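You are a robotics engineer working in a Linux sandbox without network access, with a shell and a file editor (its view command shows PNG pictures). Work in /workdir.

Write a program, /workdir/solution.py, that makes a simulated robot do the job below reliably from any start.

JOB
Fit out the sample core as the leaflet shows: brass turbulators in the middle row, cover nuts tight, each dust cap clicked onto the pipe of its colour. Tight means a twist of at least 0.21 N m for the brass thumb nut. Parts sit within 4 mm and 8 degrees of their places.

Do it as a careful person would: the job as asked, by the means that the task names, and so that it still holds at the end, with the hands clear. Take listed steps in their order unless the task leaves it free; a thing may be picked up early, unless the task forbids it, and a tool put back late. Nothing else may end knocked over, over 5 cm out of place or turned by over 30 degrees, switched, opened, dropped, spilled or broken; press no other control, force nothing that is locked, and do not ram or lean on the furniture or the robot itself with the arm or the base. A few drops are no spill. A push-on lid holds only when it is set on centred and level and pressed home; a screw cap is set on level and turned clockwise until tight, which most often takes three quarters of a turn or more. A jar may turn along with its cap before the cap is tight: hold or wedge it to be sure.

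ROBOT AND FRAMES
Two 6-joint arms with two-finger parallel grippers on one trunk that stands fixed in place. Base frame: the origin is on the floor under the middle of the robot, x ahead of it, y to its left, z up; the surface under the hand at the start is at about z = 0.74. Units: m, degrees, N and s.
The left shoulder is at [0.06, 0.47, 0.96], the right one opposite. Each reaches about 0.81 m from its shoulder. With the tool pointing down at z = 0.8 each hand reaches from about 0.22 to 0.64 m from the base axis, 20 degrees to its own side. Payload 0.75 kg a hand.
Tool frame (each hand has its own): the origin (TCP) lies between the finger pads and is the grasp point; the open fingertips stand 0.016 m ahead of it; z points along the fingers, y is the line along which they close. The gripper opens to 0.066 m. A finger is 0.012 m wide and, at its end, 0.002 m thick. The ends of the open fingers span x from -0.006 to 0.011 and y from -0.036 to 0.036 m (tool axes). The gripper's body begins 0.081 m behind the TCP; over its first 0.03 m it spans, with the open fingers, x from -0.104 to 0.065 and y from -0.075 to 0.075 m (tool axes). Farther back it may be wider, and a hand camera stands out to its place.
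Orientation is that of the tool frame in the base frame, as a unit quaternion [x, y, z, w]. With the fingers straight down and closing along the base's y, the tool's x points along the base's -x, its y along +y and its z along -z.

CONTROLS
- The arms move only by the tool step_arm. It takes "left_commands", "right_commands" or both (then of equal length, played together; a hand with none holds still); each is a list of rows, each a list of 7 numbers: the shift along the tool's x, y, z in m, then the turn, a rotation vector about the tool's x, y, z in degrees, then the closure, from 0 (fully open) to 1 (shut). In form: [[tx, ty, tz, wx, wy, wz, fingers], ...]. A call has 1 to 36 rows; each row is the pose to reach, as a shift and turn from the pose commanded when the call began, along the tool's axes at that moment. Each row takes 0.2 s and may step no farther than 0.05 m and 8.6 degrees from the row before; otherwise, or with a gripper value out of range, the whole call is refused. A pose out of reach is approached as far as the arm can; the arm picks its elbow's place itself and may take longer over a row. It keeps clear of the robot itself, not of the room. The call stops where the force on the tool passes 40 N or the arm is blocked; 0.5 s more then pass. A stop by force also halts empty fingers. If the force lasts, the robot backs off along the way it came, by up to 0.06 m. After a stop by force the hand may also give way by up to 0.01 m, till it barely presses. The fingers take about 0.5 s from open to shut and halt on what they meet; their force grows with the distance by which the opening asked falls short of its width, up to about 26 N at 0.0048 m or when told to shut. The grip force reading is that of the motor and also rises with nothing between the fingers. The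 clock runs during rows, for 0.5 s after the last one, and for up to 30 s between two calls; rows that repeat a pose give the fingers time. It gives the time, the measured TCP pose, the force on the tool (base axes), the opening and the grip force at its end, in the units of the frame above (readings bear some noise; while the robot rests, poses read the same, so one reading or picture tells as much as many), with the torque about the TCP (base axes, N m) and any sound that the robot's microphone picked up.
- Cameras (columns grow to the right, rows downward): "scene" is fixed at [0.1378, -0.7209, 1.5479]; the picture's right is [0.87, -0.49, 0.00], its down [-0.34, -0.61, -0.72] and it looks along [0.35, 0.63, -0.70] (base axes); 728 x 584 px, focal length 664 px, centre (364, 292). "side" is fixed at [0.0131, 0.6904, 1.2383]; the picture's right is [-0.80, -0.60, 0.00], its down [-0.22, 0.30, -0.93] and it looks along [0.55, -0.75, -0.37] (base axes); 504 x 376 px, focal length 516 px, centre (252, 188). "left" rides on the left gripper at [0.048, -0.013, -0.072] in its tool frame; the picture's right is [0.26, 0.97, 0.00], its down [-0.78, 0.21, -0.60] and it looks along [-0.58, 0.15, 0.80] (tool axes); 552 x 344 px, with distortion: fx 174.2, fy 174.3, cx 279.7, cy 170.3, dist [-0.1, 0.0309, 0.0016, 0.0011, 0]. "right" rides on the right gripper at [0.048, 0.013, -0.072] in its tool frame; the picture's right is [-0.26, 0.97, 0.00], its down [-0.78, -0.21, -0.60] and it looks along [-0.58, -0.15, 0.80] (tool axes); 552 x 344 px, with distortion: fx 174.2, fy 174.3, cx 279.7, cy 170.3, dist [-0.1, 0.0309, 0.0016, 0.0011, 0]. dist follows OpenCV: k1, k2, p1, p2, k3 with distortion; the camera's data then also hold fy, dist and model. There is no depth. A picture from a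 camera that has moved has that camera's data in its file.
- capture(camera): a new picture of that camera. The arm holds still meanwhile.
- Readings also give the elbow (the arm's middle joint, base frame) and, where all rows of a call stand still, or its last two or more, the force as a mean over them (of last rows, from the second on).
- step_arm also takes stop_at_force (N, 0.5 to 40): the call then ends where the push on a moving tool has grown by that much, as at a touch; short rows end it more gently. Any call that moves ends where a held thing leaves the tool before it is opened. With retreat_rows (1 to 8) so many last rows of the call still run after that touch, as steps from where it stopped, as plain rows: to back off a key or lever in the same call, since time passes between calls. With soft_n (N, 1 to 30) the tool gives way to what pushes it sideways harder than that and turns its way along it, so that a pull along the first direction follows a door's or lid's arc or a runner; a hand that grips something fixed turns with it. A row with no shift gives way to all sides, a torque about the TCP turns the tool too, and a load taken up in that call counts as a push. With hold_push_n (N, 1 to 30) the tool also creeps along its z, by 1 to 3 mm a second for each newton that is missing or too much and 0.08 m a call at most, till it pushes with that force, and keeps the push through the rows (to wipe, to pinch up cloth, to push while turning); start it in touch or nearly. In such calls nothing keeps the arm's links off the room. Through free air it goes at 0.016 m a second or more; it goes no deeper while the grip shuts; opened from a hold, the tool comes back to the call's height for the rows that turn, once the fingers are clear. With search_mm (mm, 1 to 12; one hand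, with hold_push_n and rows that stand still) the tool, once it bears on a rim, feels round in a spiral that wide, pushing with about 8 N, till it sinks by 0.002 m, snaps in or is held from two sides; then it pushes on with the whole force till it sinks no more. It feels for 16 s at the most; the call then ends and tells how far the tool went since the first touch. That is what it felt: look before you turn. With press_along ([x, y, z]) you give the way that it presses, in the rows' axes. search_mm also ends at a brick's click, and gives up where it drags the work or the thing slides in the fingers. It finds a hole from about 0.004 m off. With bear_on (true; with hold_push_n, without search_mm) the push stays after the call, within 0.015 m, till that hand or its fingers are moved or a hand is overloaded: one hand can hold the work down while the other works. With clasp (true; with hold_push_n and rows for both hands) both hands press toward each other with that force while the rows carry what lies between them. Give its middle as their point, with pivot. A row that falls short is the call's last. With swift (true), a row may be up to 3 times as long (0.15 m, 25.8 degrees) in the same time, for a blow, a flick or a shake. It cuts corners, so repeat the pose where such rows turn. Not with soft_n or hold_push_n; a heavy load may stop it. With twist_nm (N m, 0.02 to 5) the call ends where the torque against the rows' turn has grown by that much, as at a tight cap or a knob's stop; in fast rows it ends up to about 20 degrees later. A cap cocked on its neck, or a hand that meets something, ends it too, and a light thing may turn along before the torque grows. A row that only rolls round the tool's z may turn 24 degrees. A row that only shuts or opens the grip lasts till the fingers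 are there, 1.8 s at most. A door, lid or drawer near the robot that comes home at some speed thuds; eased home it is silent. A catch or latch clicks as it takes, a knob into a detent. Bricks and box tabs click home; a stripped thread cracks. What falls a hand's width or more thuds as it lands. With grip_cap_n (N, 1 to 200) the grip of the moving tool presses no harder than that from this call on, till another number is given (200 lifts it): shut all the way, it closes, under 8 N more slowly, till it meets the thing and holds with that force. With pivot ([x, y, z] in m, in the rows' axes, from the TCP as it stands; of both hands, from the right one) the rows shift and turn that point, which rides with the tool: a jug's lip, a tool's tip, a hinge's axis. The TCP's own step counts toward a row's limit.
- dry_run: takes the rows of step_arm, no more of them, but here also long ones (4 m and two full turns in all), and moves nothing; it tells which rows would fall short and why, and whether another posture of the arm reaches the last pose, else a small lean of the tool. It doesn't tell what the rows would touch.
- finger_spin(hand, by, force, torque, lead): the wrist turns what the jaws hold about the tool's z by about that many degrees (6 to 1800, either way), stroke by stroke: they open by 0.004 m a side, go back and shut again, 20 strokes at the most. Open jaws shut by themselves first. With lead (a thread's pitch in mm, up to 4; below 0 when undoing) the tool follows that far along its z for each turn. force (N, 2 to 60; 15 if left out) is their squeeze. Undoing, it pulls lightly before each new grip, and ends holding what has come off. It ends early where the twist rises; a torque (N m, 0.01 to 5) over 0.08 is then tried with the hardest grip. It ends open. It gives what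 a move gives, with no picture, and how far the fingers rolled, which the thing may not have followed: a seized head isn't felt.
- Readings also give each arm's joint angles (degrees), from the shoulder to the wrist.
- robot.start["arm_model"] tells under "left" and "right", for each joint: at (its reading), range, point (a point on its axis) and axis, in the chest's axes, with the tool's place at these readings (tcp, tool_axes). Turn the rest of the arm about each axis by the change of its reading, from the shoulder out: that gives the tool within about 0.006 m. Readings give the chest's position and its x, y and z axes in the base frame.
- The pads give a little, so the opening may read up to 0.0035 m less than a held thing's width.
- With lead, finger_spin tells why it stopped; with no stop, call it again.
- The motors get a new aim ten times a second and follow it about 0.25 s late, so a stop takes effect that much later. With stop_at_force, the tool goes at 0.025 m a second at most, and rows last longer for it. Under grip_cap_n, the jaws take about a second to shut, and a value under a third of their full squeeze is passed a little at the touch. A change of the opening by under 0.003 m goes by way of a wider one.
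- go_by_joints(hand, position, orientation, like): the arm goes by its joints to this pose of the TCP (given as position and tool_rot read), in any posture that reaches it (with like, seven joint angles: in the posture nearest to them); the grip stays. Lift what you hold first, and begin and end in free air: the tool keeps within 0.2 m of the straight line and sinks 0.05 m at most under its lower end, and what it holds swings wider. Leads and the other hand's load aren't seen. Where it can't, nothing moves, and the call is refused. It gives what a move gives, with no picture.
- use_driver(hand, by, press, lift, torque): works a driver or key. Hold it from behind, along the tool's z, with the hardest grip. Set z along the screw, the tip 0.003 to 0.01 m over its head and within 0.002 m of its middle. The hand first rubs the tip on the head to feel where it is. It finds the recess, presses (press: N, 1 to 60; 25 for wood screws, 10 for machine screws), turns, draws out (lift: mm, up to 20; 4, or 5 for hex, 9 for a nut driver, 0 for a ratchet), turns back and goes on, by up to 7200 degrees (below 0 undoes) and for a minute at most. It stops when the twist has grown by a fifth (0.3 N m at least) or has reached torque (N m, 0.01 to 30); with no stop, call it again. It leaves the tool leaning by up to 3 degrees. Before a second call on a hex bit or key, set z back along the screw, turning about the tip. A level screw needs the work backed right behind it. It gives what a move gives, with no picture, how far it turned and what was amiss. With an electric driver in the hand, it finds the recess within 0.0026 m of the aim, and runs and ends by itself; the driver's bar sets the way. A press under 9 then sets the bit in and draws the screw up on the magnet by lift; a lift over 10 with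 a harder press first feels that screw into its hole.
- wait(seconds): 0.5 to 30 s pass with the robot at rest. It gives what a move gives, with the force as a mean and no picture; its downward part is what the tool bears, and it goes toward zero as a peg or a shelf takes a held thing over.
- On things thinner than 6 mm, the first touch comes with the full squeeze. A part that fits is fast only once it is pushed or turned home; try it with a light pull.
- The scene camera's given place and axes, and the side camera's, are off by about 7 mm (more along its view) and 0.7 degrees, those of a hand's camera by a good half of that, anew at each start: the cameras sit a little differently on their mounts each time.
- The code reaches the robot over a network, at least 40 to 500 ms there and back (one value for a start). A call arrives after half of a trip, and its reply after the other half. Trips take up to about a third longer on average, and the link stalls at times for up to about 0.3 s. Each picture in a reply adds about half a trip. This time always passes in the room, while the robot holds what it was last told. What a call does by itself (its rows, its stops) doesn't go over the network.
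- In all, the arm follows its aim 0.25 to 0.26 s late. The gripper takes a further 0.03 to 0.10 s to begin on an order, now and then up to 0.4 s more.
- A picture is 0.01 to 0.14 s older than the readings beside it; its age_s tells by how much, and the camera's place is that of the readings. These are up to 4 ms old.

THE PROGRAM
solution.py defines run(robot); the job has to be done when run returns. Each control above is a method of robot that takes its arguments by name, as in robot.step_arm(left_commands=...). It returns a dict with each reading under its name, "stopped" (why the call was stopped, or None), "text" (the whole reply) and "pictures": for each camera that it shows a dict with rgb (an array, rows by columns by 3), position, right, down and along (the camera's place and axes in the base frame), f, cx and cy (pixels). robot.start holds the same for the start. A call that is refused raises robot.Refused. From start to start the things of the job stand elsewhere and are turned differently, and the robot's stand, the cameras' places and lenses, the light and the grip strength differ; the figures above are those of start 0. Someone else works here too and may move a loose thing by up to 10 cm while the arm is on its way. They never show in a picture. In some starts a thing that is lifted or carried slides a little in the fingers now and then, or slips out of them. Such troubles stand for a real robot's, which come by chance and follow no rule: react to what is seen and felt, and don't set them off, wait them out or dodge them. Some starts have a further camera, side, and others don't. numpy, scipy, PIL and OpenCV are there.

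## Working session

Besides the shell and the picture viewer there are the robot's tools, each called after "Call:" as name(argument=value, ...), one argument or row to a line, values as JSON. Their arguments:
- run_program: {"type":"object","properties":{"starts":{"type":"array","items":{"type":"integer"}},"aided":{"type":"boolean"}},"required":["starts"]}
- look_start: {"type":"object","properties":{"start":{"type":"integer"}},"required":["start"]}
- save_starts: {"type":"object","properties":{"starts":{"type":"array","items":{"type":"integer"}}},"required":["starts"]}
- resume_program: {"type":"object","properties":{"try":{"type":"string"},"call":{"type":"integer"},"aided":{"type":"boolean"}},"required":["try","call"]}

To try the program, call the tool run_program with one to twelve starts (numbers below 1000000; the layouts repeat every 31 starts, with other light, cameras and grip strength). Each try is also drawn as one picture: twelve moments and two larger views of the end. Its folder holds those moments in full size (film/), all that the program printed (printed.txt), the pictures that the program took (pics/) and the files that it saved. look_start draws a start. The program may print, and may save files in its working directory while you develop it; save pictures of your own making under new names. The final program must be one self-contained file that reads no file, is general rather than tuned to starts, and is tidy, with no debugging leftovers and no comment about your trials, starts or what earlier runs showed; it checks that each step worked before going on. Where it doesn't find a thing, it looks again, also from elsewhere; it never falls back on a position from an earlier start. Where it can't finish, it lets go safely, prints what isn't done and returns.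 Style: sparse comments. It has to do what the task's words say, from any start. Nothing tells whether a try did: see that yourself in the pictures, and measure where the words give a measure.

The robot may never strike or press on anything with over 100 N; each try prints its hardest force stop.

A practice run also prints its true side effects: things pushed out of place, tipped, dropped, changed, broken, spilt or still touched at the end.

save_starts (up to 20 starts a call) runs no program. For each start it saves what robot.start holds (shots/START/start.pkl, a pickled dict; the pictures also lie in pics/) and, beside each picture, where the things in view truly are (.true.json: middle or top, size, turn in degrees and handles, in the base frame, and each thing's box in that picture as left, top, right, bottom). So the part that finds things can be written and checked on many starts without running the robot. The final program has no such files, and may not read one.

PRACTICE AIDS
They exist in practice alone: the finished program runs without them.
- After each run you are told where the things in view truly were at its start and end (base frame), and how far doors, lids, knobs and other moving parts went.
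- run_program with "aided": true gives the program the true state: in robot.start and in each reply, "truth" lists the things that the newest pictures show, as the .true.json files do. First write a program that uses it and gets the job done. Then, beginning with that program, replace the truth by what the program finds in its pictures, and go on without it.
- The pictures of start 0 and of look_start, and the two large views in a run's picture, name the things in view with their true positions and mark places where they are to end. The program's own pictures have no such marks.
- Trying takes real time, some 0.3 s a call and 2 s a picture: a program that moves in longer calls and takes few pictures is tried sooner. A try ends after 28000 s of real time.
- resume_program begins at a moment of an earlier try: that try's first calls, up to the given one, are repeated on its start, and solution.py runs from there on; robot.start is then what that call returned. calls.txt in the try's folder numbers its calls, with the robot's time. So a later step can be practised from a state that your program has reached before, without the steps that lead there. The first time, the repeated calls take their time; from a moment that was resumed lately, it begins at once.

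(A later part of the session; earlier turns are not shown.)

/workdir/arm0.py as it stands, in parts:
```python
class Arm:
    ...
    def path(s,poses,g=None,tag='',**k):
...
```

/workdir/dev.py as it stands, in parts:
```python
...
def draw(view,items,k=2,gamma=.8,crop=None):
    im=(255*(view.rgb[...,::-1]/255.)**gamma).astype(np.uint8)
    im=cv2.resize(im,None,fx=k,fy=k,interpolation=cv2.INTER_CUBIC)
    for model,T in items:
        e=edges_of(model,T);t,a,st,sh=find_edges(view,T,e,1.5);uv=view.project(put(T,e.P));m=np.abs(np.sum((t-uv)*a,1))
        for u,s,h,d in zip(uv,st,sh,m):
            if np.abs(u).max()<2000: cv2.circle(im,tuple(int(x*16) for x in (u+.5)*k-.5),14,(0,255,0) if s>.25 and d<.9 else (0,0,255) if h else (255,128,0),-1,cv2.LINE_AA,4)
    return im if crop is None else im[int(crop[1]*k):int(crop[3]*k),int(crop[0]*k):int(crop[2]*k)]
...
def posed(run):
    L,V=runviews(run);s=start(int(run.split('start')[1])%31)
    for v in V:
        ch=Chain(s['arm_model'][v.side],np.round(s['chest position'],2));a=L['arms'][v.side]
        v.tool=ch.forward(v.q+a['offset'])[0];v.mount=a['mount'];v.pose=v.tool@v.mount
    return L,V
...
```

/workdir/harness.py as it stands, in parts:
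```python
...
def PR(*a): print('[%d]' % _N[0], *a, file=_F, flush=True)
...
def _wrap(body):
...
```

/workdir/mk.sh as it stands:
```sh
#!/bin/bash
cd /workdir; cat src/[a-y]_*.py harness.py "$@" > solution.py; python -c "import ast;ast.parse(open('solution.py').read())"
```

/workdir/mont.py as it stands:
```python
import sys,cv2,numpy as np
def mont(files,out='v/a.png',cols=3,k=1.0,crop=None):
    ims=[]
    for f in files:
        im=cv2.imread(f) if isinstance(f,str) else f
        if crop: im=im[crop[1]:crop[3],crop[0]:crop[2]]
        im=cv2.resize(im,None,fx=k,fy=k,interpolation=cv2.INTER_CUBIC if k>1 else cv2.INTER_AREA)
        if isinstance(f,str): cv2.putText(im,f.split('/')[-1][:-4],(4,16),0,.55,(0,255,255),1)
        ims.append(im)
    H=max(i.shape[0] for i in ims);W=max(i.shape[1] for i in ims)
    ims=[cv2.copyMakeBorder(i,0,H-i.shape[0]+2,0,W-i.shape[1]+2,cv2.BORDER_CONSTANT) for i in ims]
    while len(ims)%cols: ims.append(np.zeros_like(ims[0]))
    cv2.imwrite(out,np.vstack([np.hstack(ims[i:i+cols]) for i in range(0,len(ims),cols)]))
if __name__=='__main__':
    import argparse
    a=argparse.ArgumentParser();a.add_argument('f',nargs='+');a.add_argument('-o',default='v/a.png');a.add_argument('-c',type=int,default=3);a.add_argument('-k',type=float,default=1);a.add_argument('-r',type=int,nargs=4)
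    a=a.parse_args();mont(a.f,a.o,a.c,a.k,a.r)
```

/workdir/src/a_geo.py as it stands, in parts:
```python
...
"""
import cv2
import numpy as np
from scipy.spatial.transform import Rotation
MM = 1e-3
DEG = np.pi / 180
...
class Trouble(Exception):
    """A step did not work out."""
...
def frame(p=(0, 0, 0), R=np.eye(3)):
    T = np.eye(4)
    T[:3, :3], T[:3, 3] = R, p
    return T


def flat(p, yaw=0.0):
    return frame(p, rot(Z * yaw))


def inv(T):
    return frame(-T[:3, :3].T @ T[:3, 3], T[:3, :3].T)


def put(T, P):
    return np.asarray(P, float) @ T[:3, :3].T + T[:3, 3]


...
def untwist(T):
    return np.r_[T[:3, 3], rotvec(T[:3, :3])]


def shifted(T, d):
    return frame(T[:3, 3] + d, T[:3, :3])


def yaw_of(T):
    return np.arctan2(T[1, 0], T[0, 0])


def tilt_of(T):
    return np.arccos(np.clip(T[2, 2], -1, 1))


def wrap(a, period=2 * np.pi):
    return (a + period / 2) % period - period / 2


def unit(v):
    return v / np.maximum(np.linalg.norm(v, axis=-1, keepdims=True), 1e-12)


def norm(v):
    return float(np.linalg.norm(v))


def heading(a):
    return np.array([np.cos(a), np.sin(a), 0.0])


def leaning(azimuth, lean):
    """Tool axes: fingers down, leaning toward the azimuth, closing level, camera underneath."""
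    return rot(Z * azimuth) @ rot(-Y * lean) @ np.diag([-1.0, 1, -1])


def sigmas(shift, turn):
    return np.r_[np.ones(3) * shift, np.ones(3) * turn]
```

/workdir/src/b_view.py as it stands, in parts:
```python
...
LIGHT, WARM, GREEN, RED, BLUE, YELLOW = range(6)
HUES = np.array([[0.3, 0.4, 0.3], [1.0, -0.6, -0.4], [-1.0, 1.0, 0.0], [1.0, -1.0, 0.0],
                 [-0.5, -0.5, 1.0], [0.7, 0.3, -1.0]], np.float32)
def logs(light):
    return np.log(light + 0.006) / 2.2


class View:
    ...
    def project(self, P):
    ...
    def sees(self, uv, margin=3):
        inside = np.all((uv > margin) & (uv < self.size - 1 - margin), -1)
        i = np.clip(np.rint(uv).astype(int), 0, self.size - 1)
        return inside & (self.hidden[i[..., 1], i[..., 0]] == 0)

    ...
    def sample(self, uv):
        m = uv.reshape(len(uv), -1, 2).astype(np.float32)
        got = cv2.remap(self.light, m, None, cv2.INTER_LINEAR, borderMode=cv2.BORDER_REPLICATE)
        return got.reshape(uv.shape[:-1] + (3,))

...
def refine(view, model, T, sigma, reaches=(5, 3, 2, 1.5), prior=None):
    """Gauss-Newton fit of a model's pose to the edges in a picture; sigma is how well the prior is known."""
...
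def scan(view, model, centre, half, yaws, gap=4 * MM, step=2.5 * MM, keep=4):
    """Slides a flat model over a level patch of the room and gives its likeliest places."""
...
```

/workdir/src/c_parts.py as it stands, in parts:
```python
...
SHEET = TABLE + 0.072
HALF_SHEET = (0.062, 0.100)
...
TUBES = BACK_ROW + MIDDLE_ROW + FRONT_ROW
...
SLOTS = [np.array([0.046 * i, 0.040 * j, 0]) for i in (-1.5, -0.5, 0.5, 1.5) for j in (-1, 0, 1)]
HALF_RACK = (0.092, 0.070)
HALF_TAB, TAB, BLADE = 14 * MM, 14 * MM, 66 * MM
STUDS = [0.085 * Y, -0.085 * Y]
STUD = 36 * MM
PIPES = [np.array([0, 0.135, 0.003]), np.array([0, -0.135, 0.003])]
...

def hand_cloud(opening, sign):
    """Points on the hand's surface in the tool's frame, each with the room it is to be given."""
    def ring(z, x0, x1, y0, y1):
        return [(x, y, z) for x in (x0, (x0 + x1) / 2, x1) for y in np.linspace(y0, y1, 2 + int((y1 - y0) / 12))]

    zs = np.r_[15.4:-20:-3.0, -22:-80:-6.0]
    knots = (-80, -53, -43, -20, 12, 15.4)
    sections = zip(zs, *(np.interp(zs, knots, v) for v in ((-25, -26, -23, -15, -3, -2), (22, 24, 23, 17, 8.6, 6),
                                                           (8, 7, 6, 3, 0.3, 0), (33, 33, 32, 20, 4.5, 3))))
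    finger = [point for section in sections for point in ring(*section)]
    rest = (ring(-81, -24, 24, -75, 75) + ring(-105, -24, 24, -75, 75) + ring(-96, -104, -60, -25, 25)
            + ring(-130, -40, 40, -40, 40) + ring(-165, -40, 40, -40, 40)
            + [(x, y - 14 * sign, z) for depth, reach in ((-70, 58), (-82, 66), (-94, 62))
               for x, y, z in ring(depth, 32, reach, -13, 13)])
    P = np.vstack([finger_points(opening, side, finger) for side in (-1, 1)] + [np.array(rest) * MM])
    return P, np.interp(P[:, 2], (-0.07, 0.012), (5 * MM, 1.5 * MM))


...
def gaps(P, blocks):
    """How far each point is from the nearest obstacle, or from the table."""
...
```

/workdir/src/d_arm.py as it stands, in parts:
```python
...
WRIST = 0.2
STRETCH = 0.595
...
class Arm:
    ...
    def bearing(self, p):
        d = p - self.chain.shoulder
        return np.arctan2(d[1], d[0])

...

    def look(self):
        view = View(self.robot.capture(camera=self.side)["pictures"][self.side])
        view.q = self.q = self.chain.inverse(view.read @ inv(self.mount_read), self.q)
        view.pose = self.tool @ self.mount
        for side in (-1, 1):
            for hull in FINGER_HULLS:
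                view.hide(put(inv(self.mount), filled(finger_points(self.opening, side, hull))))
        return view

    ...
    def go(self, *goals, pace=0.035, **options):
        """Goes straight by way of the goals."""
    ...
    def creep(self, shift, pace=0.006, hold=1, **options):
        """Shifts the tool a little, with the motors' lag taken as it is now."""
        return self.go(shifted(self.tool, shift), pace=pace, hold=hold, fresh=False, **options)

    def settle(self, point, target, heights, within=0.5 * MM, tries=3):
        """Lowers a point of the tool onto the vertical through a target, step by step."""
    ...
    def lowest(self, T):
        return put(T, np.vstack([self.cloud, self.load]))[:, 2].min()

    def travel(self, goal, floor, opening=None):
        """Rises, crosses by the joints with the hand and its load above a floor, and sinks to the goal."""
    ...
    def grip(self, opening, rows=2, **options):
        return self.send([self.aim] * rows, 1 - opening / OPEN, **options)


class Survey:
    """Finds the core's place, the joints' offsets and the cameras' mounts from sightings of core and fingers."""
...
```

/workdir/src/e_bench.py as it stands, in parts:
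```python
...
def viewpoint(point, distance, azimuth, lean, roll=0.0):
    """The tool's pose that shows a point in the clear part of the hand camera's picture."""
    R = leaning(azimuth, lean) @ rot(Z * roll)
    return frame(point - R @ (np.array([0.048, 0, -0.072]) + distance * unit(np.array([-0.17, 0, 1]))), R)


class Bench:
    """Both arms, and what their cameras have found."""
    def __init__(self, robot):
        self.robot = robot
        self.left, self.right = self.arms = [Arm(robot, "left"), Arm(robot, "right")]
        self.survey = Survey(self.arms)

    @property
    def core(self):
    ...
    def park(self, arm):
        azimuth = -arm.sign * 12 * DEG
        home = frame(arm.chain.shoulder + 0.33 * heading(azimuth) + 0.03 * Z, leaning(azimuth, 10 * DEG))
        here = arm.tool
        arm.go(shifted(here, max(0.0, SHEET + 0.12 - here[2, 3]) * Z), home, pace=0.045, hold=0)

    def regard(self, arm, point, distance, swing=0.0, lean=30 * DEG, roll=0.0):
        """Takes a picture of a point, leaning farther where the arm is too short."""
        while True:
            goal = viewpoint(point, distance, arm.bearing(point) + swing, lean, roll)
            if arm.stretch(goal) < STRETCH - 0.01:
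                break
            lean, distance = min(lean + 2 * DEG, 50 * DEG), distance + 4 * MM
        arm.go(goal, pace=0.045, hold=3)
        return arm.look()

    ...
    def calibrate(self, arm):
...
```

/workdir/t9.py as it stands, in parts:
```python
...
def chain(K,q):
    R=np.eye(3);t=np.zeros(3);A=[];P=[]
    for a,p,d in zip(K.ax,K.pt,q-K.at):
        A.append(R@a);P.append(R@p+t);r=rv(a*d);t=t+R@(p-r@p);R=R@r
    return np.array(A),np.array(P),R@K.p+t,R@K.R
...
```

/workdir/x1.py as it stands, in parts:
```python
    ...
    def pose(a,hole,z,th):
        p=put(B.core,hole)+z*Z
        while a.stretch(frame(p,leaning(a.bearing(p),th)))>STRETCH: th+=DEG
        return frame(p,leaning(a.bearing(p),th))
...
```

```bash
cd /workdir && python - <<'EOF'
p=open('src/d_arm.py').read()
p=p.replace('''    def look(self):''','''    def strain(self, T):
        """How awkward a pose is for the arm: stretched, cramped, or with the wrist nearly straight."""
        to = put(T, -WRIST * Z) - self.chain.shoulder
        if norm(to) > STRETCH:
            return np.inf
        dip = np.arccos(norm(to) / 0.606) - np.arcsin(to[2] / norm(to))
        bend = np.degrees(np.arccos((np.cos(dip) * unit(to * (X + Y)) - np.sin(dip) * Z) @ T[:3, 2]))
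        excess = (norm(to) - 0.545) / 0.02, (0.28 - norm(to)) / 0.04, (24 - bend) / 10, (bend - 85) / 10
        return float(np.sum(np.maximum(excess, 0) ** 2))

    def crowding(self, T, opening, blocks):
        """How close the hand comes to things in a pose."""
        P, room = hand_cloud(round(opening, 3), self.sign)
        share = (gaps(put(T, P), blocks) / room).min()
        return np.inf if share < 0.3 else 9 * max(1 - share, 0) ** 2

    def look(self):''')
open('src/d_arm.py','w').write(p)
p=open('src/c_parts.py').read()
p=p.replace('def hand_cloud','@functools.cache\ndef hand_cloud').replace('(5 * MM, 1.5 * MM))','(11 * MM, 3.5 * MM))')
open('src/c_parts.py','w').write(p)
p=open('src/a_geo.py').read()
p=p.replace('import cv2\n','import functools\n\nimport cv2\n',1)
open('src/a_geo.py','w').write(p)
p=open('src/e_bench.py').read()
p=p.replace('''        here = arm.tool
        arm.go(shifted(here, max(0.0, SHEET + 0.12 - here[2, 3]) * Z), home, pace=0.045, hold=0)
''','''        arm.travel(home, SHEET + 0.06)
''').replace('''        arm.go(goal, pace=0.045, hold=3)
        return arm.look()''','''        goal = shifted(goal, max(0.0, SHEET + STUD + 0.012 - arm.lowest(goal)) * Z)
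        arm.travel(goal, SHEET + STUD + 0.012)
        return arm.look()''')
p+='''
    def fixed_blocks(self):
        core = self.core
        blocks = [block(core, HALF_SHEET, 0)]
        blocks += [block(core @ frame(stud), (0, 0), STUD, 4 * MM) for stud in STUDS]
        blocks += [block(core @ frame(pipe), (0, 0), 0, 9 * MM) for pipe in PIPES]
        blocks += [block(core @ frame((0.16 + d) * X + 0.04 * Y), (0.06, 0.14), 1.85 * d) for d in (0.015, 0.04, 0.07)]
        return blocks + ([] if self.rack is None else [block(self.rack, HALF_RACK, 0)])

    def find_rack(self):
        arm, guess = self.left, np.array([0.49, 0.24, SHEET])
        for shift, distance in ((0, 0.26), (0.07 * Y, 0.3), (-0.07 * X, 0.3), (0.07 * X, 0.34)):
            view = self.regard(arm, guess + shift, distance, 10 * DEG, 28 * DEG)
            places = scan(view, rack_model, guess, (0.17, 0.18), np.arange(-56, 57, 4) * DEG, keep=3)
            fits = [refine(view, rack_model, inv(view.pose) @ T, sigmas(4 * MM, 2 * DEG) * (1, 1, 0.3, 0.1, 0.1, 1))
                    for T in places]
            fit = max(fits, key=lambda f: f.count)
            if fit.count > 130 and fit.share > 0.6:
                self.rack = levelled(view.pose @ fit.T)
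                view = self.face_rack()
                if view:
                    return view
        raise Trouble("the rack is not in sight")

    def face_rack(self):
        """Looks at the tabs' faces, and makes sure of the rack's place."""
        swing = np.clip(yaw_of(self.rack) - self.left.bearing(self.rack[:3, 3]), -35 * DEG, 35 * DEG)
        view = self.regard(self.left, self.rack[:3, 3], 0.21, swing, 38 * DEG)
        fit = refine(view, rack_model, inv(view.pose) @ self.rack, sigmas(2 * MM, DEG) * (1, 1, 1, 0.1, 0.1, 1))
        if fit.count > 160 and fit.share > 0.62:
            self.rack = levelled(view.pose @ fit.T)
            return view
'''
p=p.replace('''        self.survey = Survey(self.arms)
''','''        self.survey = Survey(self.arms)
        self.rack = None
''')
open('src/e_bench.py','w').write(p)
p=open('src/a_geo.py').read()
p=p.replace('''def tilt_of''','''def levelled(T):
    return flat(T[:3, 3], yaw_of(T))


def tilt_of''')
open('src/a_geo.py','w').write(p)
EOF
cat > src/f_turb.py <<'EOF'


# ---------------------------------------------------------------- turbulators

PINCH = np.array([2 * MM, 0, 14 * MM])
TIP_GAP = 4 * MM
FLOOR = SHEET + STUD + 0.014


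class Hole:
    """A hole of the rack or the core, and the turbulator that hangs in it."""

    def __init__(self, p, metal=None, yaw=0.0):
        self.p, self.metal, self.yaw = p, metal, yaw

    def block(self):
        return block(flat(self.p, self.yaw), (HALF_TAB - 2 * MM, 0), TAB, 3 * MM)


@functools.cache
def tab_grip(lean):
    """The tool's pose on a tab that lies along x, in the frame of its hole."""
    R = leaning(0, lean)
    P = hand_cloud(0.0, 1)[0]
    low = (P[P[:, 2] > 0] @ R.T)[:, 2].min()
    return frame(-(R @ PINCH) * (X + Y) + (TIP_GAP - low) * Z, R)


def straddle(skew):
    """The opening that clears a tab which lies askew between the fingers."""
    return 14 * MM + 18 * MM * np.tan(abs(skew))


def tone(view, P):
    uv = view.project(put(inv(view.pose), P))
    seen = view.sees(uv, 1)
    return np.median(logs(view.sample(uv[seen][None]))[0] @ HUES.T, 0) if seen.mean() > 0.4 else None


class Turbulators:
    def __init__(self, bench):
        self.bench = bench
        view = bench.find_rack()
        self.slots = [Hole(put(bench.rack, slot), yaw=yaw_of(bench.rack) - 90 * DEG) for slot in SLOTS]
        self.tubes = [Hole(put(bench.core, tube)) for tube in TUBES]
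        self.read_rack(view)

    def read_rack(self, view):
        rack = self.bench.rack
        wood = tone(view, put(rack, [(x, y, 0) for x in np.linspace(-0.085, 0.085, 12) for y in (-0.063, 0.063)]))
        face = np.array([(0, y, z) for y in np.linspace(-8, 8, 5) for z in (7, 9, 11)]) * MM
        for hole, slot in zip(self.slots, SLOTS):
            seen = tone(view, put(rack, slot + face))
            if seen is not None:
                light, yellow = (seen - wood)[[LIGHT, YELLOW]]
                hole.metal = "brass" if yellow > 0.17 else "steel" if max(abs(light), -2 * yellow) > 0.2 else None

    def blocks(self, near, but=None):
        return self.bench.fixed_blocks() + [hole.block() for hole in self.slots + self.tubes
                                            if hole.metal and hole is not but and norm(hole.p - near) < 0.19]

    def best_azimuth(self, arm, hole, lean, blocks, cost_of, opening_of):
        """The best way to face a hole with a given lean, and its cost."""
        options = []
        for azimuth in arm.bearing(hole.p) + np.arange(-110, 111, 5) * DEG:
            T = flat(hole.p, azimuth) @ tab_grip(lean)
            cost = cost_of(azimuth) + ((azimuth - arm.bearing(hole.p)) / (70 * DEG)) ** 2
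            options.append((cost + max(arm.strain(T), arm.strain(shifted(T, 0.085 * Z))), azimuth, T))
        best = (np.inf, None)
        for cost, azimuth, T in sorted(options, key=lambda option: option[0]):
            if cost >= best[0]:
                break
            cost += arm.crowding(T, opening_of(azimuth), blocks)
            best = min(best, (cost, azimuth), key=lambda option: option[0])
        return best

    def plan(self, arm, source, target, along=None):
        """Cost, lean and the two azimuths for moving a turbulator; its tab may be wanted along a heading."""
        def skew(azimuth):
            return wrap(azimuth - source.yaw, np.pi)

        def pick_cost(azimuth):
            return (skew(azimuth) / (22 * DEG)) ** 2 if abs(skew(azimuth)) < 42 * DEG else np.inf

        def place_cost(azimuth):
            return 0.0 if along is None else (wrap(azimuth - along, np.pi) / (25 * DEG)) ** 2

        plans = []
        around_source, around_target = self.blocks(source.p), self.blocks(target.p, source)
        for lean in np.arange(16, 59, 3) * DEG:
            second, place = self.best_azimuth(arm, target, lean, around_target, place_cost, lambda _: 10 * MM)
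            if second < np.inf:
                first, pick = self.best_azimuth(arm, source, lean, around_source, pick_cost, lambda a: straddle(skew(a)))
                plans.append((first + second + (lean / (50 * DEG)) ** 2, lean, pick, place))
        return min(plans, key=lambda plan: plan[0], default=(np.inf,))

    def pick(self, arm, hole, lean, azimuth):
        goal = flat(hole.p, azimuth) @ tab_grip(lean)
        arm.travel(shifted(goal, 0.024 * Z), FLOOR, straddle(wrap(azimuth - hole.yaw, np.pi)))
        arm.settle(put(inv(goal), hole.p), hole.p, np.array([17, 12, 5, 0.5]) * MM, 0.8 * MM, 2)
        arm.grip(0, rows=5)
        held = inv(arm.tool) @ flat(hole.p, azimuth)
        arm.load = put(held, [-BLADE * Z])
        arm.creep((BLADE + 0.012) * Z, pace=0.012, hold=0)
        hole.metal = None
        return held
EOF
cat > x10.py <<'EOF'
def body(robot):
    B=Bench(robot);L,R=B.arms
    B.park(L);B.calibrate(R);B.park(R);B.calibrate(L)
    PR('core',untwist(B.core)/sigmas(MM,DEG))
    T=Turbulators(B);PR('rack',untwist(B.rack)/sigmas(MM,DEG),[h.metal for h in T.slots])
    for k,(si,ti) in enumerate(((0,0+3),(2,2),(1,6),(4,10),(3,5))):
        s,t=T.slots[si],T.tubes[ti]
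        t0=_tm.time();plan=T.plan(L,s,t);PR('plan',si,ti,plan[0],np.array(plan[1:])/DEG,_tm.time()-t0)
        if plan[0]>50: continue
        _,lean,a,b=plan;metal=s.metal
        held=T.pick(L,s,lean,a);PR('held',untwist(tab_grip(lean)@held)/sigmas(MM,DEG));L.look()
        goal=flat(t.p,b)@inv(held);tip=put(held,-BLADE*Z)
        L.travel(shifted(goal,(BLADE+.016)*Z),FLOOR);L.look()
        if k<2:
            p=t.p+.03*Z;R.travel(viewpoint(p,.2,R.bearing(p),55*DEG),FLOOR);R.look()
        PR('settle',L.settle(tip,t.p,np.array([11,8,5.5,3.5])*MM)*1e3);L.look()
        if k<2: R.look()
        L.creep(-.012*Z);e=put(L.tool,tip)-t.p;PR('in',e*1e3);L.look()
        if k<2: R.look();B.park(R)
        if e[2]>-4*MM:
            PR('BLOCKED');L.creep(.012*Z);PR('settle',L.settle(tip,t.p,np.array([5.5,3.5])*MM)*1e3);L.look();L.creep(-.012*Z);e=put(L.tool,tip)-t.p;PR('in',e*1e3)
            if e[2]>-4*MM: return
        for h in(-.03,-.055,-.065):
            L.creep(t.p+h*Z-put(L.tool,tip),pace=.008);PR('down',(put(L.tool,tip)-t.p)*1e3)
        L.grip(.010,rows=3);L.load=L.load[:0];t.metal,t.yaw=metal,b
        L.creep(.03*Z,pace=.01);L.look()
    B.park(L)
run=_wrap(body)
EOF
./mk.sh x10.py
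```

```text
(no output)
```

Call:
run_program(
  starts=[0],
  aided=true,
)

```text
start 0: the program ran to its end; ended at 165 s after 112 calls; force stops 0; side effects: hx strip0 is still touched; picture: runs/017_start0/film.png
truly, at the start (base frame, m): steel turbulator middle [0.429, 0.25, 0.786], turned -86.0 degrees; steel turbulator middle [0.447, 0.172, 0.786], turned -77.0 degrees; steel turbulator middle [0.473, 0.261, 0.786], turned -68.0 degrees; steel turbulator middle [0.483, 0.222, 0.786], turned -86.0 degrees; steel turbulator middle [0.527, 0.232, 0.786], turned -77.0 degrees; steel turbulator middle [0.537, 0.194, 0.786], turned -68.0 degrees; steel turbulator middle [0.563, 0.282, 0.786], turned -86.0 degrees; steel turbulator middle [0.572, 0.243, 0.786], turned -77.0 degrees; brass turbulator middle [0.438, 0.211, 0.786], turned -68.0 degrees; brass turbulator middle [0.492, 0.183, 0.786], turned -86.0 degrees; brass turbulator middle [0.518, 0.271, 0.786], turned -77.0 degrees; header gasket middle [0.502, -0.328, 0.757], turned -75.0 degrees; header cover middle [0.675, -0.349, 0.765], turned -96.0 degrees; brass thumb nut middle [0.377, -0.04, 0.747], turned -120.0 degrees; brass thumb nut middle [0.282, -0.318, 0.747], turned -72.0 degrees; red dust cap middle [0.322, -0.043, 0.748], turned -20.0 degrees
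truly, at the end (base frame, m): steel turbulator middle [0.575, -0.054, 0.856], turned -22.0 degrees; steel turbulator middle [0.568, -0.013, 0.788], turned -39.0 degrees; steel turbulator middle [0.473, 0.261, 0.786], turned -68.0 degrees; steel turbulator middle [0.482, 0.222, 0.786], turned -86.0 degrees; steel turbulator middle [0.527, 0.233, 0.786], turned -77.0 degrees; steel turbulator middle [0.536, 0.194, 0.786], turned -68.0 degrees; steel turbulator middle [0.562, 0.282, 0.786], turned -86.0 degrees; steel turbulator middle [0.571, 0.243, 0.786], turned -77.0 degrees; brass turbulator middle [0.437, 0.211, 0.786], turned -68.0 degrees; brass turbulator middle [0.491, 0.183, 0.786], turned -86.0 degrees; brass turbulator middle [0.517, 0.272, 0.786], turned -77.0 degrees; header gasket middle [0.502, -0.328, 0.757], turned -75.0 degrees; header cover middle [0.675, -0.349, 0.765], turned -96.0 degrees; brass thumb nut middle [0.377, -0.04, 0.747], turned -120.0 degrees; brass thumb nut middle [0.282, -0.318, 0.747], turned -72.0 degrees; red dust cap middle [0.322, -0.043, 0.748], turned -20.0 degrees
```

```bash
cd /workdir && sed -n '/core/,$p' runs/017_start0/log.txt | cut -c1-200; ls runs/017_start0/pics/*.png | tail -22 | xargs -n1 basename | tr '\n' ' '; python mont.py $(ls runs/017_start0/pics/*.png | tail -16) -c 4 -r 100 0 500 260
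```

```text
[44] core [533.03 -66.61 812.09   0.     0.     0.54]
[45]   mv l 11 [413.59 266.95 980.4 ] q [ 34.  -5. 116. -12.  39.  22.] lag [ 0.42 -1.81  0.06 -0.79 -0.24  1.34] F [ 5.1 -3.6  0.4] M [0.08, 0.11, 0.06] op 66.2 0.1 t 73.2 
[47]   mv l 8 [427.99 221.36 927.04] q [ 48.   9. 114. -49.  40.  86.] lag [ 0.3  -0.03 -0.91 -0.23  0.39  0.31] F [-3.2  4.3  0.2] M [-0.1, -0.05, -0.11] op 66.2 0.0 t 76.3 
[48] rack [500.86 229.3  811.25   0.     0.    14.04] ['steel', 'brass', 'steel', 'brass', 'steel', 'steel', 'steel', 'steel', 'brass', None, 'steel', 'steel']
[48] plan 0 3 3.676205968441344 [ 46.   -72.68 -38.53] 0.12316775321960449
[49]   mv l 19 [441.79 181.58 857.04] q [  25.   22.  116.   76.   31. -112.] lag [-0.35  0.04 -0.29 -0.28  0.16  0.16] F [ 0.4 -0.8  2.6] M [-0.05, 0.06, -0.08] op 14.8 0.1 t 81.2 
[50]   mv l 3 [441.81 182.62 847.94] q [  25.   23.  116.   78.   31. -114.] lag [-0.2  -0.15  0.02  0.59 -0.03 -0.45] F [ 1.1 -0.2  2.4] M [0.04, -0.02, -0.04] op 14.8 0.1 t 82.4 
[51]   mv l 2 [441.65 182.57 843.66] q [  25.   24.  116.   80.   30. -116.] lag [ 0.17 -0.11 -0.07  0.13 -0.07 -0.2 ] F [2.  0.4 2.5] M [-0.05, 0.04, -0.11] op 14.8 0.1 t 83.5 
[52]   mv l 3 [441.4  182.51 837.05] q [  25.   24.  116.   82.   30. -118.] lag [ 0.19  0.   -0.11  0.13  0.05 -0.2 ] F [ 1.1 -0.1  2.3] M [-0.06, 0.06, -0.09] op 14.8 0.0 t 84.8 
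[53]   mv l 2 [440.68 181.56 830.96] q [  25.   25.  117.   83.   30. -120.] lag [ 0.13 -0.13 -0.15 -0.35  0.02  0.22] F [0.4 1.2 2.3] M [-0.08, 0.06, -0.1] op 14.8 0.0 t 85.9 
[54]   mv l 5 [440.27 181.55 829.89] q [  25.   25.  116.   83.   30. -120.] lag [ 0.07 -0.24  0.04  0.56  0.08 -0.51] F [0.1 0.8 2.1] M [-0.1, 0.02, -0.11] op 1.0 26.1 t 87.8 
[55]   mv l 7 [438.87 181.42 903.63] q [ 25.  15. 114.  63.  34. -97.] lag [ 0.01 -2.43 -0.5   0.49  0.12 -0.17] F [-0.4 -1.3 -4.2] M [0.04, -0.08, 0.1] op 1.0 25.7 t 89.8 
[55] held [-0.16  0.69  0.41 -0.5  -0.22 -0.24]
[57]   mv l 15 [556.81  -4.46 913.4 ] q [ 46.  45.  60. -13.  28.  15.] lag [ 0.11 -0.2  -0.53  0.05 -0.15  0.08] F [ 0.8 -1.1  2. ] M [0.11, 0.12, 0.07] op 1.0 26.3 t 93.8 
[59]   mv r 10 [496.   -73.07 925.65] q [ 42.  24. 100.   4.   2. -10.] lag [ 0.24 -0.56 -0.35 -4.05 -0.74  4.04] F [-4.7 -3.6  1.3] M [-0.09, 0.13, -0.04] op 65.9 0.0 t 98.3 
[61]   mv l 2 [556.67  -4.59 907.82] q [ 46.  45.  60. -13.  27.  16.] lag [ 0.15 -0.17 -1.39  0.04  0.1   0.07] F [-5.2  6.3  0.8] M [0.06, 0.13, 0.05] op 1.0 25.9 t 99.7 
[62]   mv l 2 [557.38  -5.   906.02] q [ 46.  46.  60. -12.  27.  16.] lag [-0.05 -0.17 -0.77 -0.35  0.12  0.2 ] F [-0.3 -0.8  2.6] M [0.09, 0.08, 0.01] op 1.0 25.8 t 100.8 
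[63]   mv l 2 [557.51  -5.27 903.02] q [ 46.  46.  60. -12.  26.  15.] lag [-0.08 -0.31 -0.45 -0.44 -0.07  0.38] F [ 0.  -0.8  1.9] M [0.12, 0.11, -0.01] op 1.0 26.0 t 101.8 
[64]   mv l 2 [557.59  -5.21 900.62] q [ 46.  46.  61. -13.  26.  16.] lag [-0.13 -0.41 -0.31 -0.2  -0.03  0.14] F [ 1.2 -0.5  1.7] M [0.12, 0.1, 0.02] op 1.0 25.8 t 102.9 
[65]   mv l 2 [558.17  -3.9  899.12] q [ 46.  46.  61. -13.  26.  15.] lag [-0.   -2.24 -0.29 -0.33  0.08  0.6 ] F [ 5.7 -5.1 -0.7] M [0.01, 0.08, -0.01] op 1.0 26.6 t 104.0 
[66]   mv l 2 [557.17  -4.61 899.31] q [ 46.  46.  61. -14.  26.  17.] lag [ 0.13 -2.22 -0.25  0.43 -0.03 -0.34] F [ 5.5 -4.6 -1. ] M [-0.01, 0.06, 0.01] op 1.0 25.8 t 105.1 
[66] settle [0.32 0.08 2.62]
[69]   mv l 4 [555.96  -4.97 886.64] q [ 46.  47.  62. -14.  24.  17.] lag [ 0.08 -0.43 -0.54  0.2   0.17 -0.03] F [-1.3  3.9  0.7] M [-0.1, -0.09, -0.02] op 1.0 25.7 t 107.1 
[69] in [ -0.95  -0.27 -10.05]
[72]   mv r 10 [ 385.71 -399.51  994.89] q [ 12. -10. 115.  -1.  65.  -5.] lag [-0.38 -1.74  0.28 -0.01  0.16 -0.28] F [5.7 2.4 0.6] M [0.03, -0.16, 0.02] op 65.9 0.0 t 111.8 
[73]   mv l 4 [557.19  -5.22 868.67] q [ 46.  49.  62. -15.  22.  18.] lag [-0.16 -0.39 -0.4   0.22 -0.17  0.09] F [ 0.2 -1.9  1.9] M [0.13, 0.12, 0.03] op 1.0 26.1 t 113.3 
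[73] down [  0.25  -0.22 -28.04]
[74]   mv l 5 [557.76  -5.59 843.12] q [ 46.  51.  63. -16.  19.  20.] lag [-0.11 -0.46  0.04 -0.37 -0.49  0.58] F [-1.   1.   1.8] M [-0.01, -0.06, -0.02] op 1.0 25.8 t 115.0 
[74] down [  0.68  -0.78 -53.59]
[75]   mv l 3 [557.66  -4.21 830.65] q [ 46.  52.  63. -17.  18.  21.] lag [-0.   -0.54 -0.05 -0.55 -0.22  0.58] F [0.6 0.1 3. ] M [0.11, 0.09, 0.03] op 1.0 26.0 t 116.3 
[75] down [  0.47   0.32 -66.06]
[76]   mv l 3 [558.34  -2.91 829.66] q [ 46.  52.  63. -18.  18.  21.] lag [ 0.03 -0.57 -0.22  0.42 -0.1  -0.07] F [ 1.5 -0.7  1.5] M [0.11, 0.1, 0.01] op 9.8 0.1 t 117.8 
[77]   mv l 5 [556.03  -3.32 850.15] q [ 46.  50.  63. -15.  21.  18.] lag [-0.01 -3.04 -0.78 -0.39  0.25  0.41] F [ 0.5 -0.8 -4. ] M [-0.08, -0.11, -0.02] op 9.8 0.0 t 119.5 
[78] plan 2 2 3.83546989239143 [ 55.   -70.98 -20.7 ] 0.05629324913024902
[79]   mv l 1 [554.06  -2.45 867.96] q [ 46.  48.  63. -13.  23.  16.] lag [-0.02 -2.67 -1.35 -0.08  0.62 -0.07] F [ 0.6 -1.5 -2.7] M [-0.07, -0.08, 0.0] op 9.8 0.0 t 120.7 
[80]   mv l 16 [422.65 262.18 855.41] q [  11.   19.  129.   91.   43. -139.] lag [-0.12  0.05 -0.08  0.14  0.21  0.11] F [ 0.8 -0.7  2.5] M [0.09, 0.0, 0.04] op 15.9 0.1 t 124.5 
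[81]   mv l 3 [422.22 261.06 847.45] q [  11.   20.  130.   93.   43. -141.] lag [ 0.16 -0.12  0.1   0.    0.15  0.08] F [0.2 0.1 2.1] M [0.01, 0.03, -0.03] op 15.9 0.2 t 125.8 
[82]   mv l 2 [420.25 261.06 841.23] q [  11.   21.  130.   94.   43. -143.] lag [ 0.11 -0.16  0.04  0.13  0.26  0.05] F [0.  0.7 1.4] M [0.01, -0.04, 0.07] op 15.9 0.1 t 126.9 
[83]   mv l 2 [420.21 261.18 835.41] q [  11.   22.  130.   95.   43. -144.] lag [ 0.1  -0.04 -0.42  0.56  0.37 -0.34] F [-2.9  0.4  2.1] M [0.11, -0.01, -0.01] op 15.9 0.0 t 128.0 
[84]   mv l 2 [420.13 260.74 830.32] q [  11.   23.  130.   96.   43. -145.] lag [ 0.05 -0.07 -0.55  0.26  0.36 -0.24] F [-4.4  0.6  2.5] M [0.11, 0.03, 0.04] op 15.9 0.0 t 129.0 
[85]   mv l 5 [421.06 260.99 830.63] q [  11.   23.  130.   96.   43. -145.] lag [ 0.11 -0.1  -0.52 -0.01  0.31  0.16] F [-2.8  1.2  2.8] M [0.08, 0.0, 0.01] op 0.8 26.1 t 130.9 
[86]   mv l 7 [419.3  260.69 906.01] q [  11.   10.  128.   81.   43. -124.] lag [ 0.05 -2.1  -0.43  0.6   0.13 -0.05] F [-1.   0.5 -4.7] M [0.11, -0.07, 0.14] op 0.8 26.1 t 133.0 
[86] held [-0.1  -0.46 -1.43 -0.78 -0.25 -0.26]
[88]   mv l 21 [555.06 -43.08 912.53] q [ 54.  54.  48. -48.  36.  60.] lag [ 0.3  -0.1  -0.85 -0.51  0.23  0.43] F [ 1.  -1.3  1.3] M [0.08, 0.09, 0.08] op 0.8 25.6 t 138.2 
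[90]   mv r 11 [ 497.32 -114.63  924.15] q [ 39.  21. 106.   1.  -1.  -7.] lag [ 0.95 -0.52 -0.78 -1.64 -0.35  1.36] F [-5.3 -8.9  1.7] M [0.02, 0.19, 0.1] op 65.4 0.1 t 141.5 
[92]   mv l 2 [560.56 -38.68 911.05] q [ 54.  54.  48. -48.  36.  60.] lag [ 0.84 -0.06 -1.32 -0.3   0.12  0.77] F [-4.6 13.8  1.7] M [-0.27, 0.09, -0.61] op 0.8 26.2 t 142.9 
[93]   mv l 3 [561.88 -38.87 910.89] q [ 54.  54.  48. -49.  36.  62.] lag [ 1.34  0.23 -1.31  0.07  0.47  0.4 ] F [-2.3 12.2  3.2] M [-0.43, 0.22, -0.78] op 0.8 26.2 t 144.2 
[94]   mv l 3 [561.43 -38.2  908.02] q [ 54.  54.  48. -51.  36.  65.] lag [ 1.73  0.32 -0.47  0.62 -0.12 -0.71] F [2.9 7.4 5.4] M [-0.49, 0.51, -0.81] op 0.8 25.5 t 145.5 
[95]   mv l 3 [560.49 -38.14 904.19] q [ 54.  55.  49. -52.  36.  67.] lag [ 2.25  0.41 -0.16 -0.02 -0.15 -0.72] F [ 5.4 10.3  5. ] M [-0.67, 0.66, -0.94] op 0.8 25.8 t 146.7 
[96]   mv l 2 [559.41 -37.38 901.46] q [ 54.  55.  49. -52.  36.  68.] lag [ 2.64  0.43 -0.18 -0.12 -0.03 -1.06] F [6.8 5.9 7.7] M [-0.67, 0.97, -0.79] op 0.8 26.6 t 147.8 
[97]   mv l 2 [559.76 -37.15 901.75] q [ 54.  55.  49. -53.  37.  68.] lag [ 2.99  0.33 -0.4   0.02 -0.31 -0.33] F [ 4.3 14.6  6. ] M [-0.74, 0.79, -1.15] op 0.8 26.1 t 148.9 
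[98]   mv l 2 [559.78 -37.   901.38] q [ 54.  55.  48. -53.  37.  69.] lag [ 3.44  0.47 -0.74  0.54 -0.09 -0.91] F [ 2.1 21.6  7.7] M [-0.97, 0.88, -1.47] op 0.8 25.5 t 150.0 
[98] settle [5.83 5.46 4.14]
[101]   mv l 4 [559.24 -38.2  895.29] q [ 54.  56.  49. -54.  36.  71.] lag [ 3.31  0.78  0.23  0.04 -0.76 -1.29] F [ 7.3 13.  10.8] M [-0.97, 1.29, -1.22] op 0.8 25.7 t 151.9 
[101] in [ 5.16  3.01 -1.89]
[104]   mv r 11 [ 384.73 -401.13  993.59] q [ 12. -11. 115.  -1.  64.  -6.] lag [-0.12 -1.48 -0.25 -0.06  0.57  0.01] F [6.4 1.4 0.4] M [0.03, -0.16, -0.02] op 65.9 0.0 t 155.5 
[104] BLOCKED
[105]   mv l 3 [539.89 -53.47 882.63] q [ 56.  57.  48. -53.  37.  67.] lag [ 1.29 -2.82 -0.66  0.9  -0.27 -0.  ] F [ 7.6 -3.7 -4.1] M [0.29, -0.16, 0.11] op 1.4 26.0 t 156.8 
[106]   mv l 5 [541.84 -53.08 888.74] q [ 56.  56.  47. -49.  37.  63.] lag [ 0.32 -3.25 -1.32 -0.    0.14  0.26] F [ 1.2  0.5 -4.2] M [0.12, -0.08, -0.07] op 1.2 25.4 t 158.5 
[107]   mv l 4 [550.12 -52.73 905.1 ] q [ 55.  56.  45. -47.  38.  59.] lag [-0.08 -3.15 -0.6  -0.33  0.03  0.22] F [ 0.2 -0.9 -3.6] M [-0.11, -0.06, -0.09] op 1.1 26.4 t 160.0 
[108]   mv l 3 [554.22 -46.49 902.6 ] q [ 54.  56.  46. -47.  37.  60.] lag [-0.2  -3.15  0.01 -0.33 -0.51  0.05] F [ 6.3 -9.8 -2.8] M [-0.01, 0.09, 0.04] op 1.1 26.2 t 161.3 
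[109]   mv l 2 [555.65 -45.04 902.93] q [ 54.  55.  46. -48.  37.  60.] lag [-0.25 -3.01 -0.08  0.01 -0.56 -0.28] F [  5.8 -11.1  -1.4] M [0.07, 0.04, 0.1] op 1.1 25.8 t 162.3 
[110]   mv l 2 [556.28 -44.32 900.76] q [ 54.  55.  47. -48.  36.  60.] lag [-0.13 -1.22 -0.35 -0.27 -0.16  0.17] F [-4.   5.9  0.1] M [-0.1, -0.01, -0.09] op 1.1 25.8 t 163.4 
[110] settle [-0.01  0.13  3.16]
[112]   mv l 4 [557.05 -44.99 897.57] q [ 54.  55.  48. -49.  35.  62.] lag [-0.07 -0.5  -0.36 -0.45 -0.02  0.35] F [ 0.9 -2.4  1.8] M [0.09, 0.07, 0.11] op 1.1 26.1 t 165.1 
[112] in [ 1.32 -1.49  0.06]
047_left.png 050_left.png 052_left.png 055_left.png 057_left.png 060_left.png 070_left.png 073_left.png 075_right.png 084_left.png 085_right.png 087_left.png 088_right.png 097_left.png 108_left.png 110_left.png 113_right.png 122_left.png 123_right.png 125_left.png 126_right.png 135_left.png 
```

View /workdir/v/a.png

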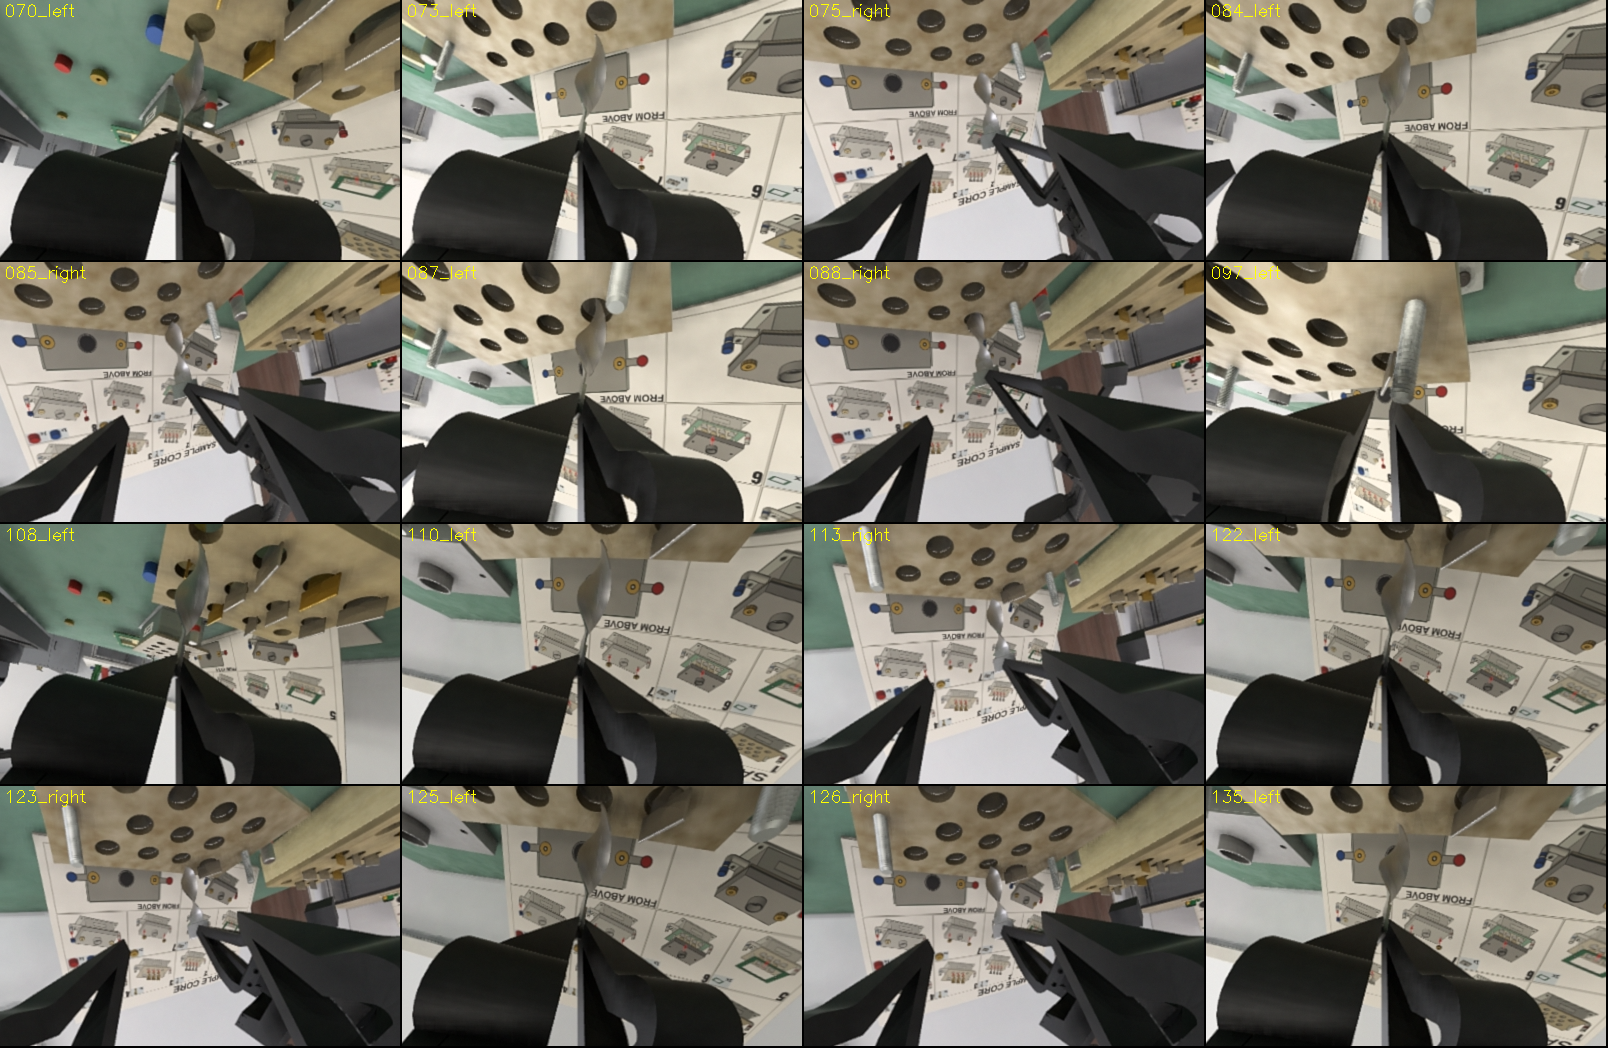

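```bash
cd /workdir && cat > t21.py <<'EOF'
from dev import *
L,V=posed('017_start0');N={os.path.basename(v.file)[:3]:v for v in V}
ims=[draw(N[k],[],6,.9,c) for k,c in (('070',(265,15,325,150)),('084',(265,15,325,150)),('108',(265,15,325,150)),('075',(255,30,315,165)),('085',(245,30,305,165)))]
mont(ims,cols=5,k=.92)
EOF
python t21.py
```

```text
(no output)
```

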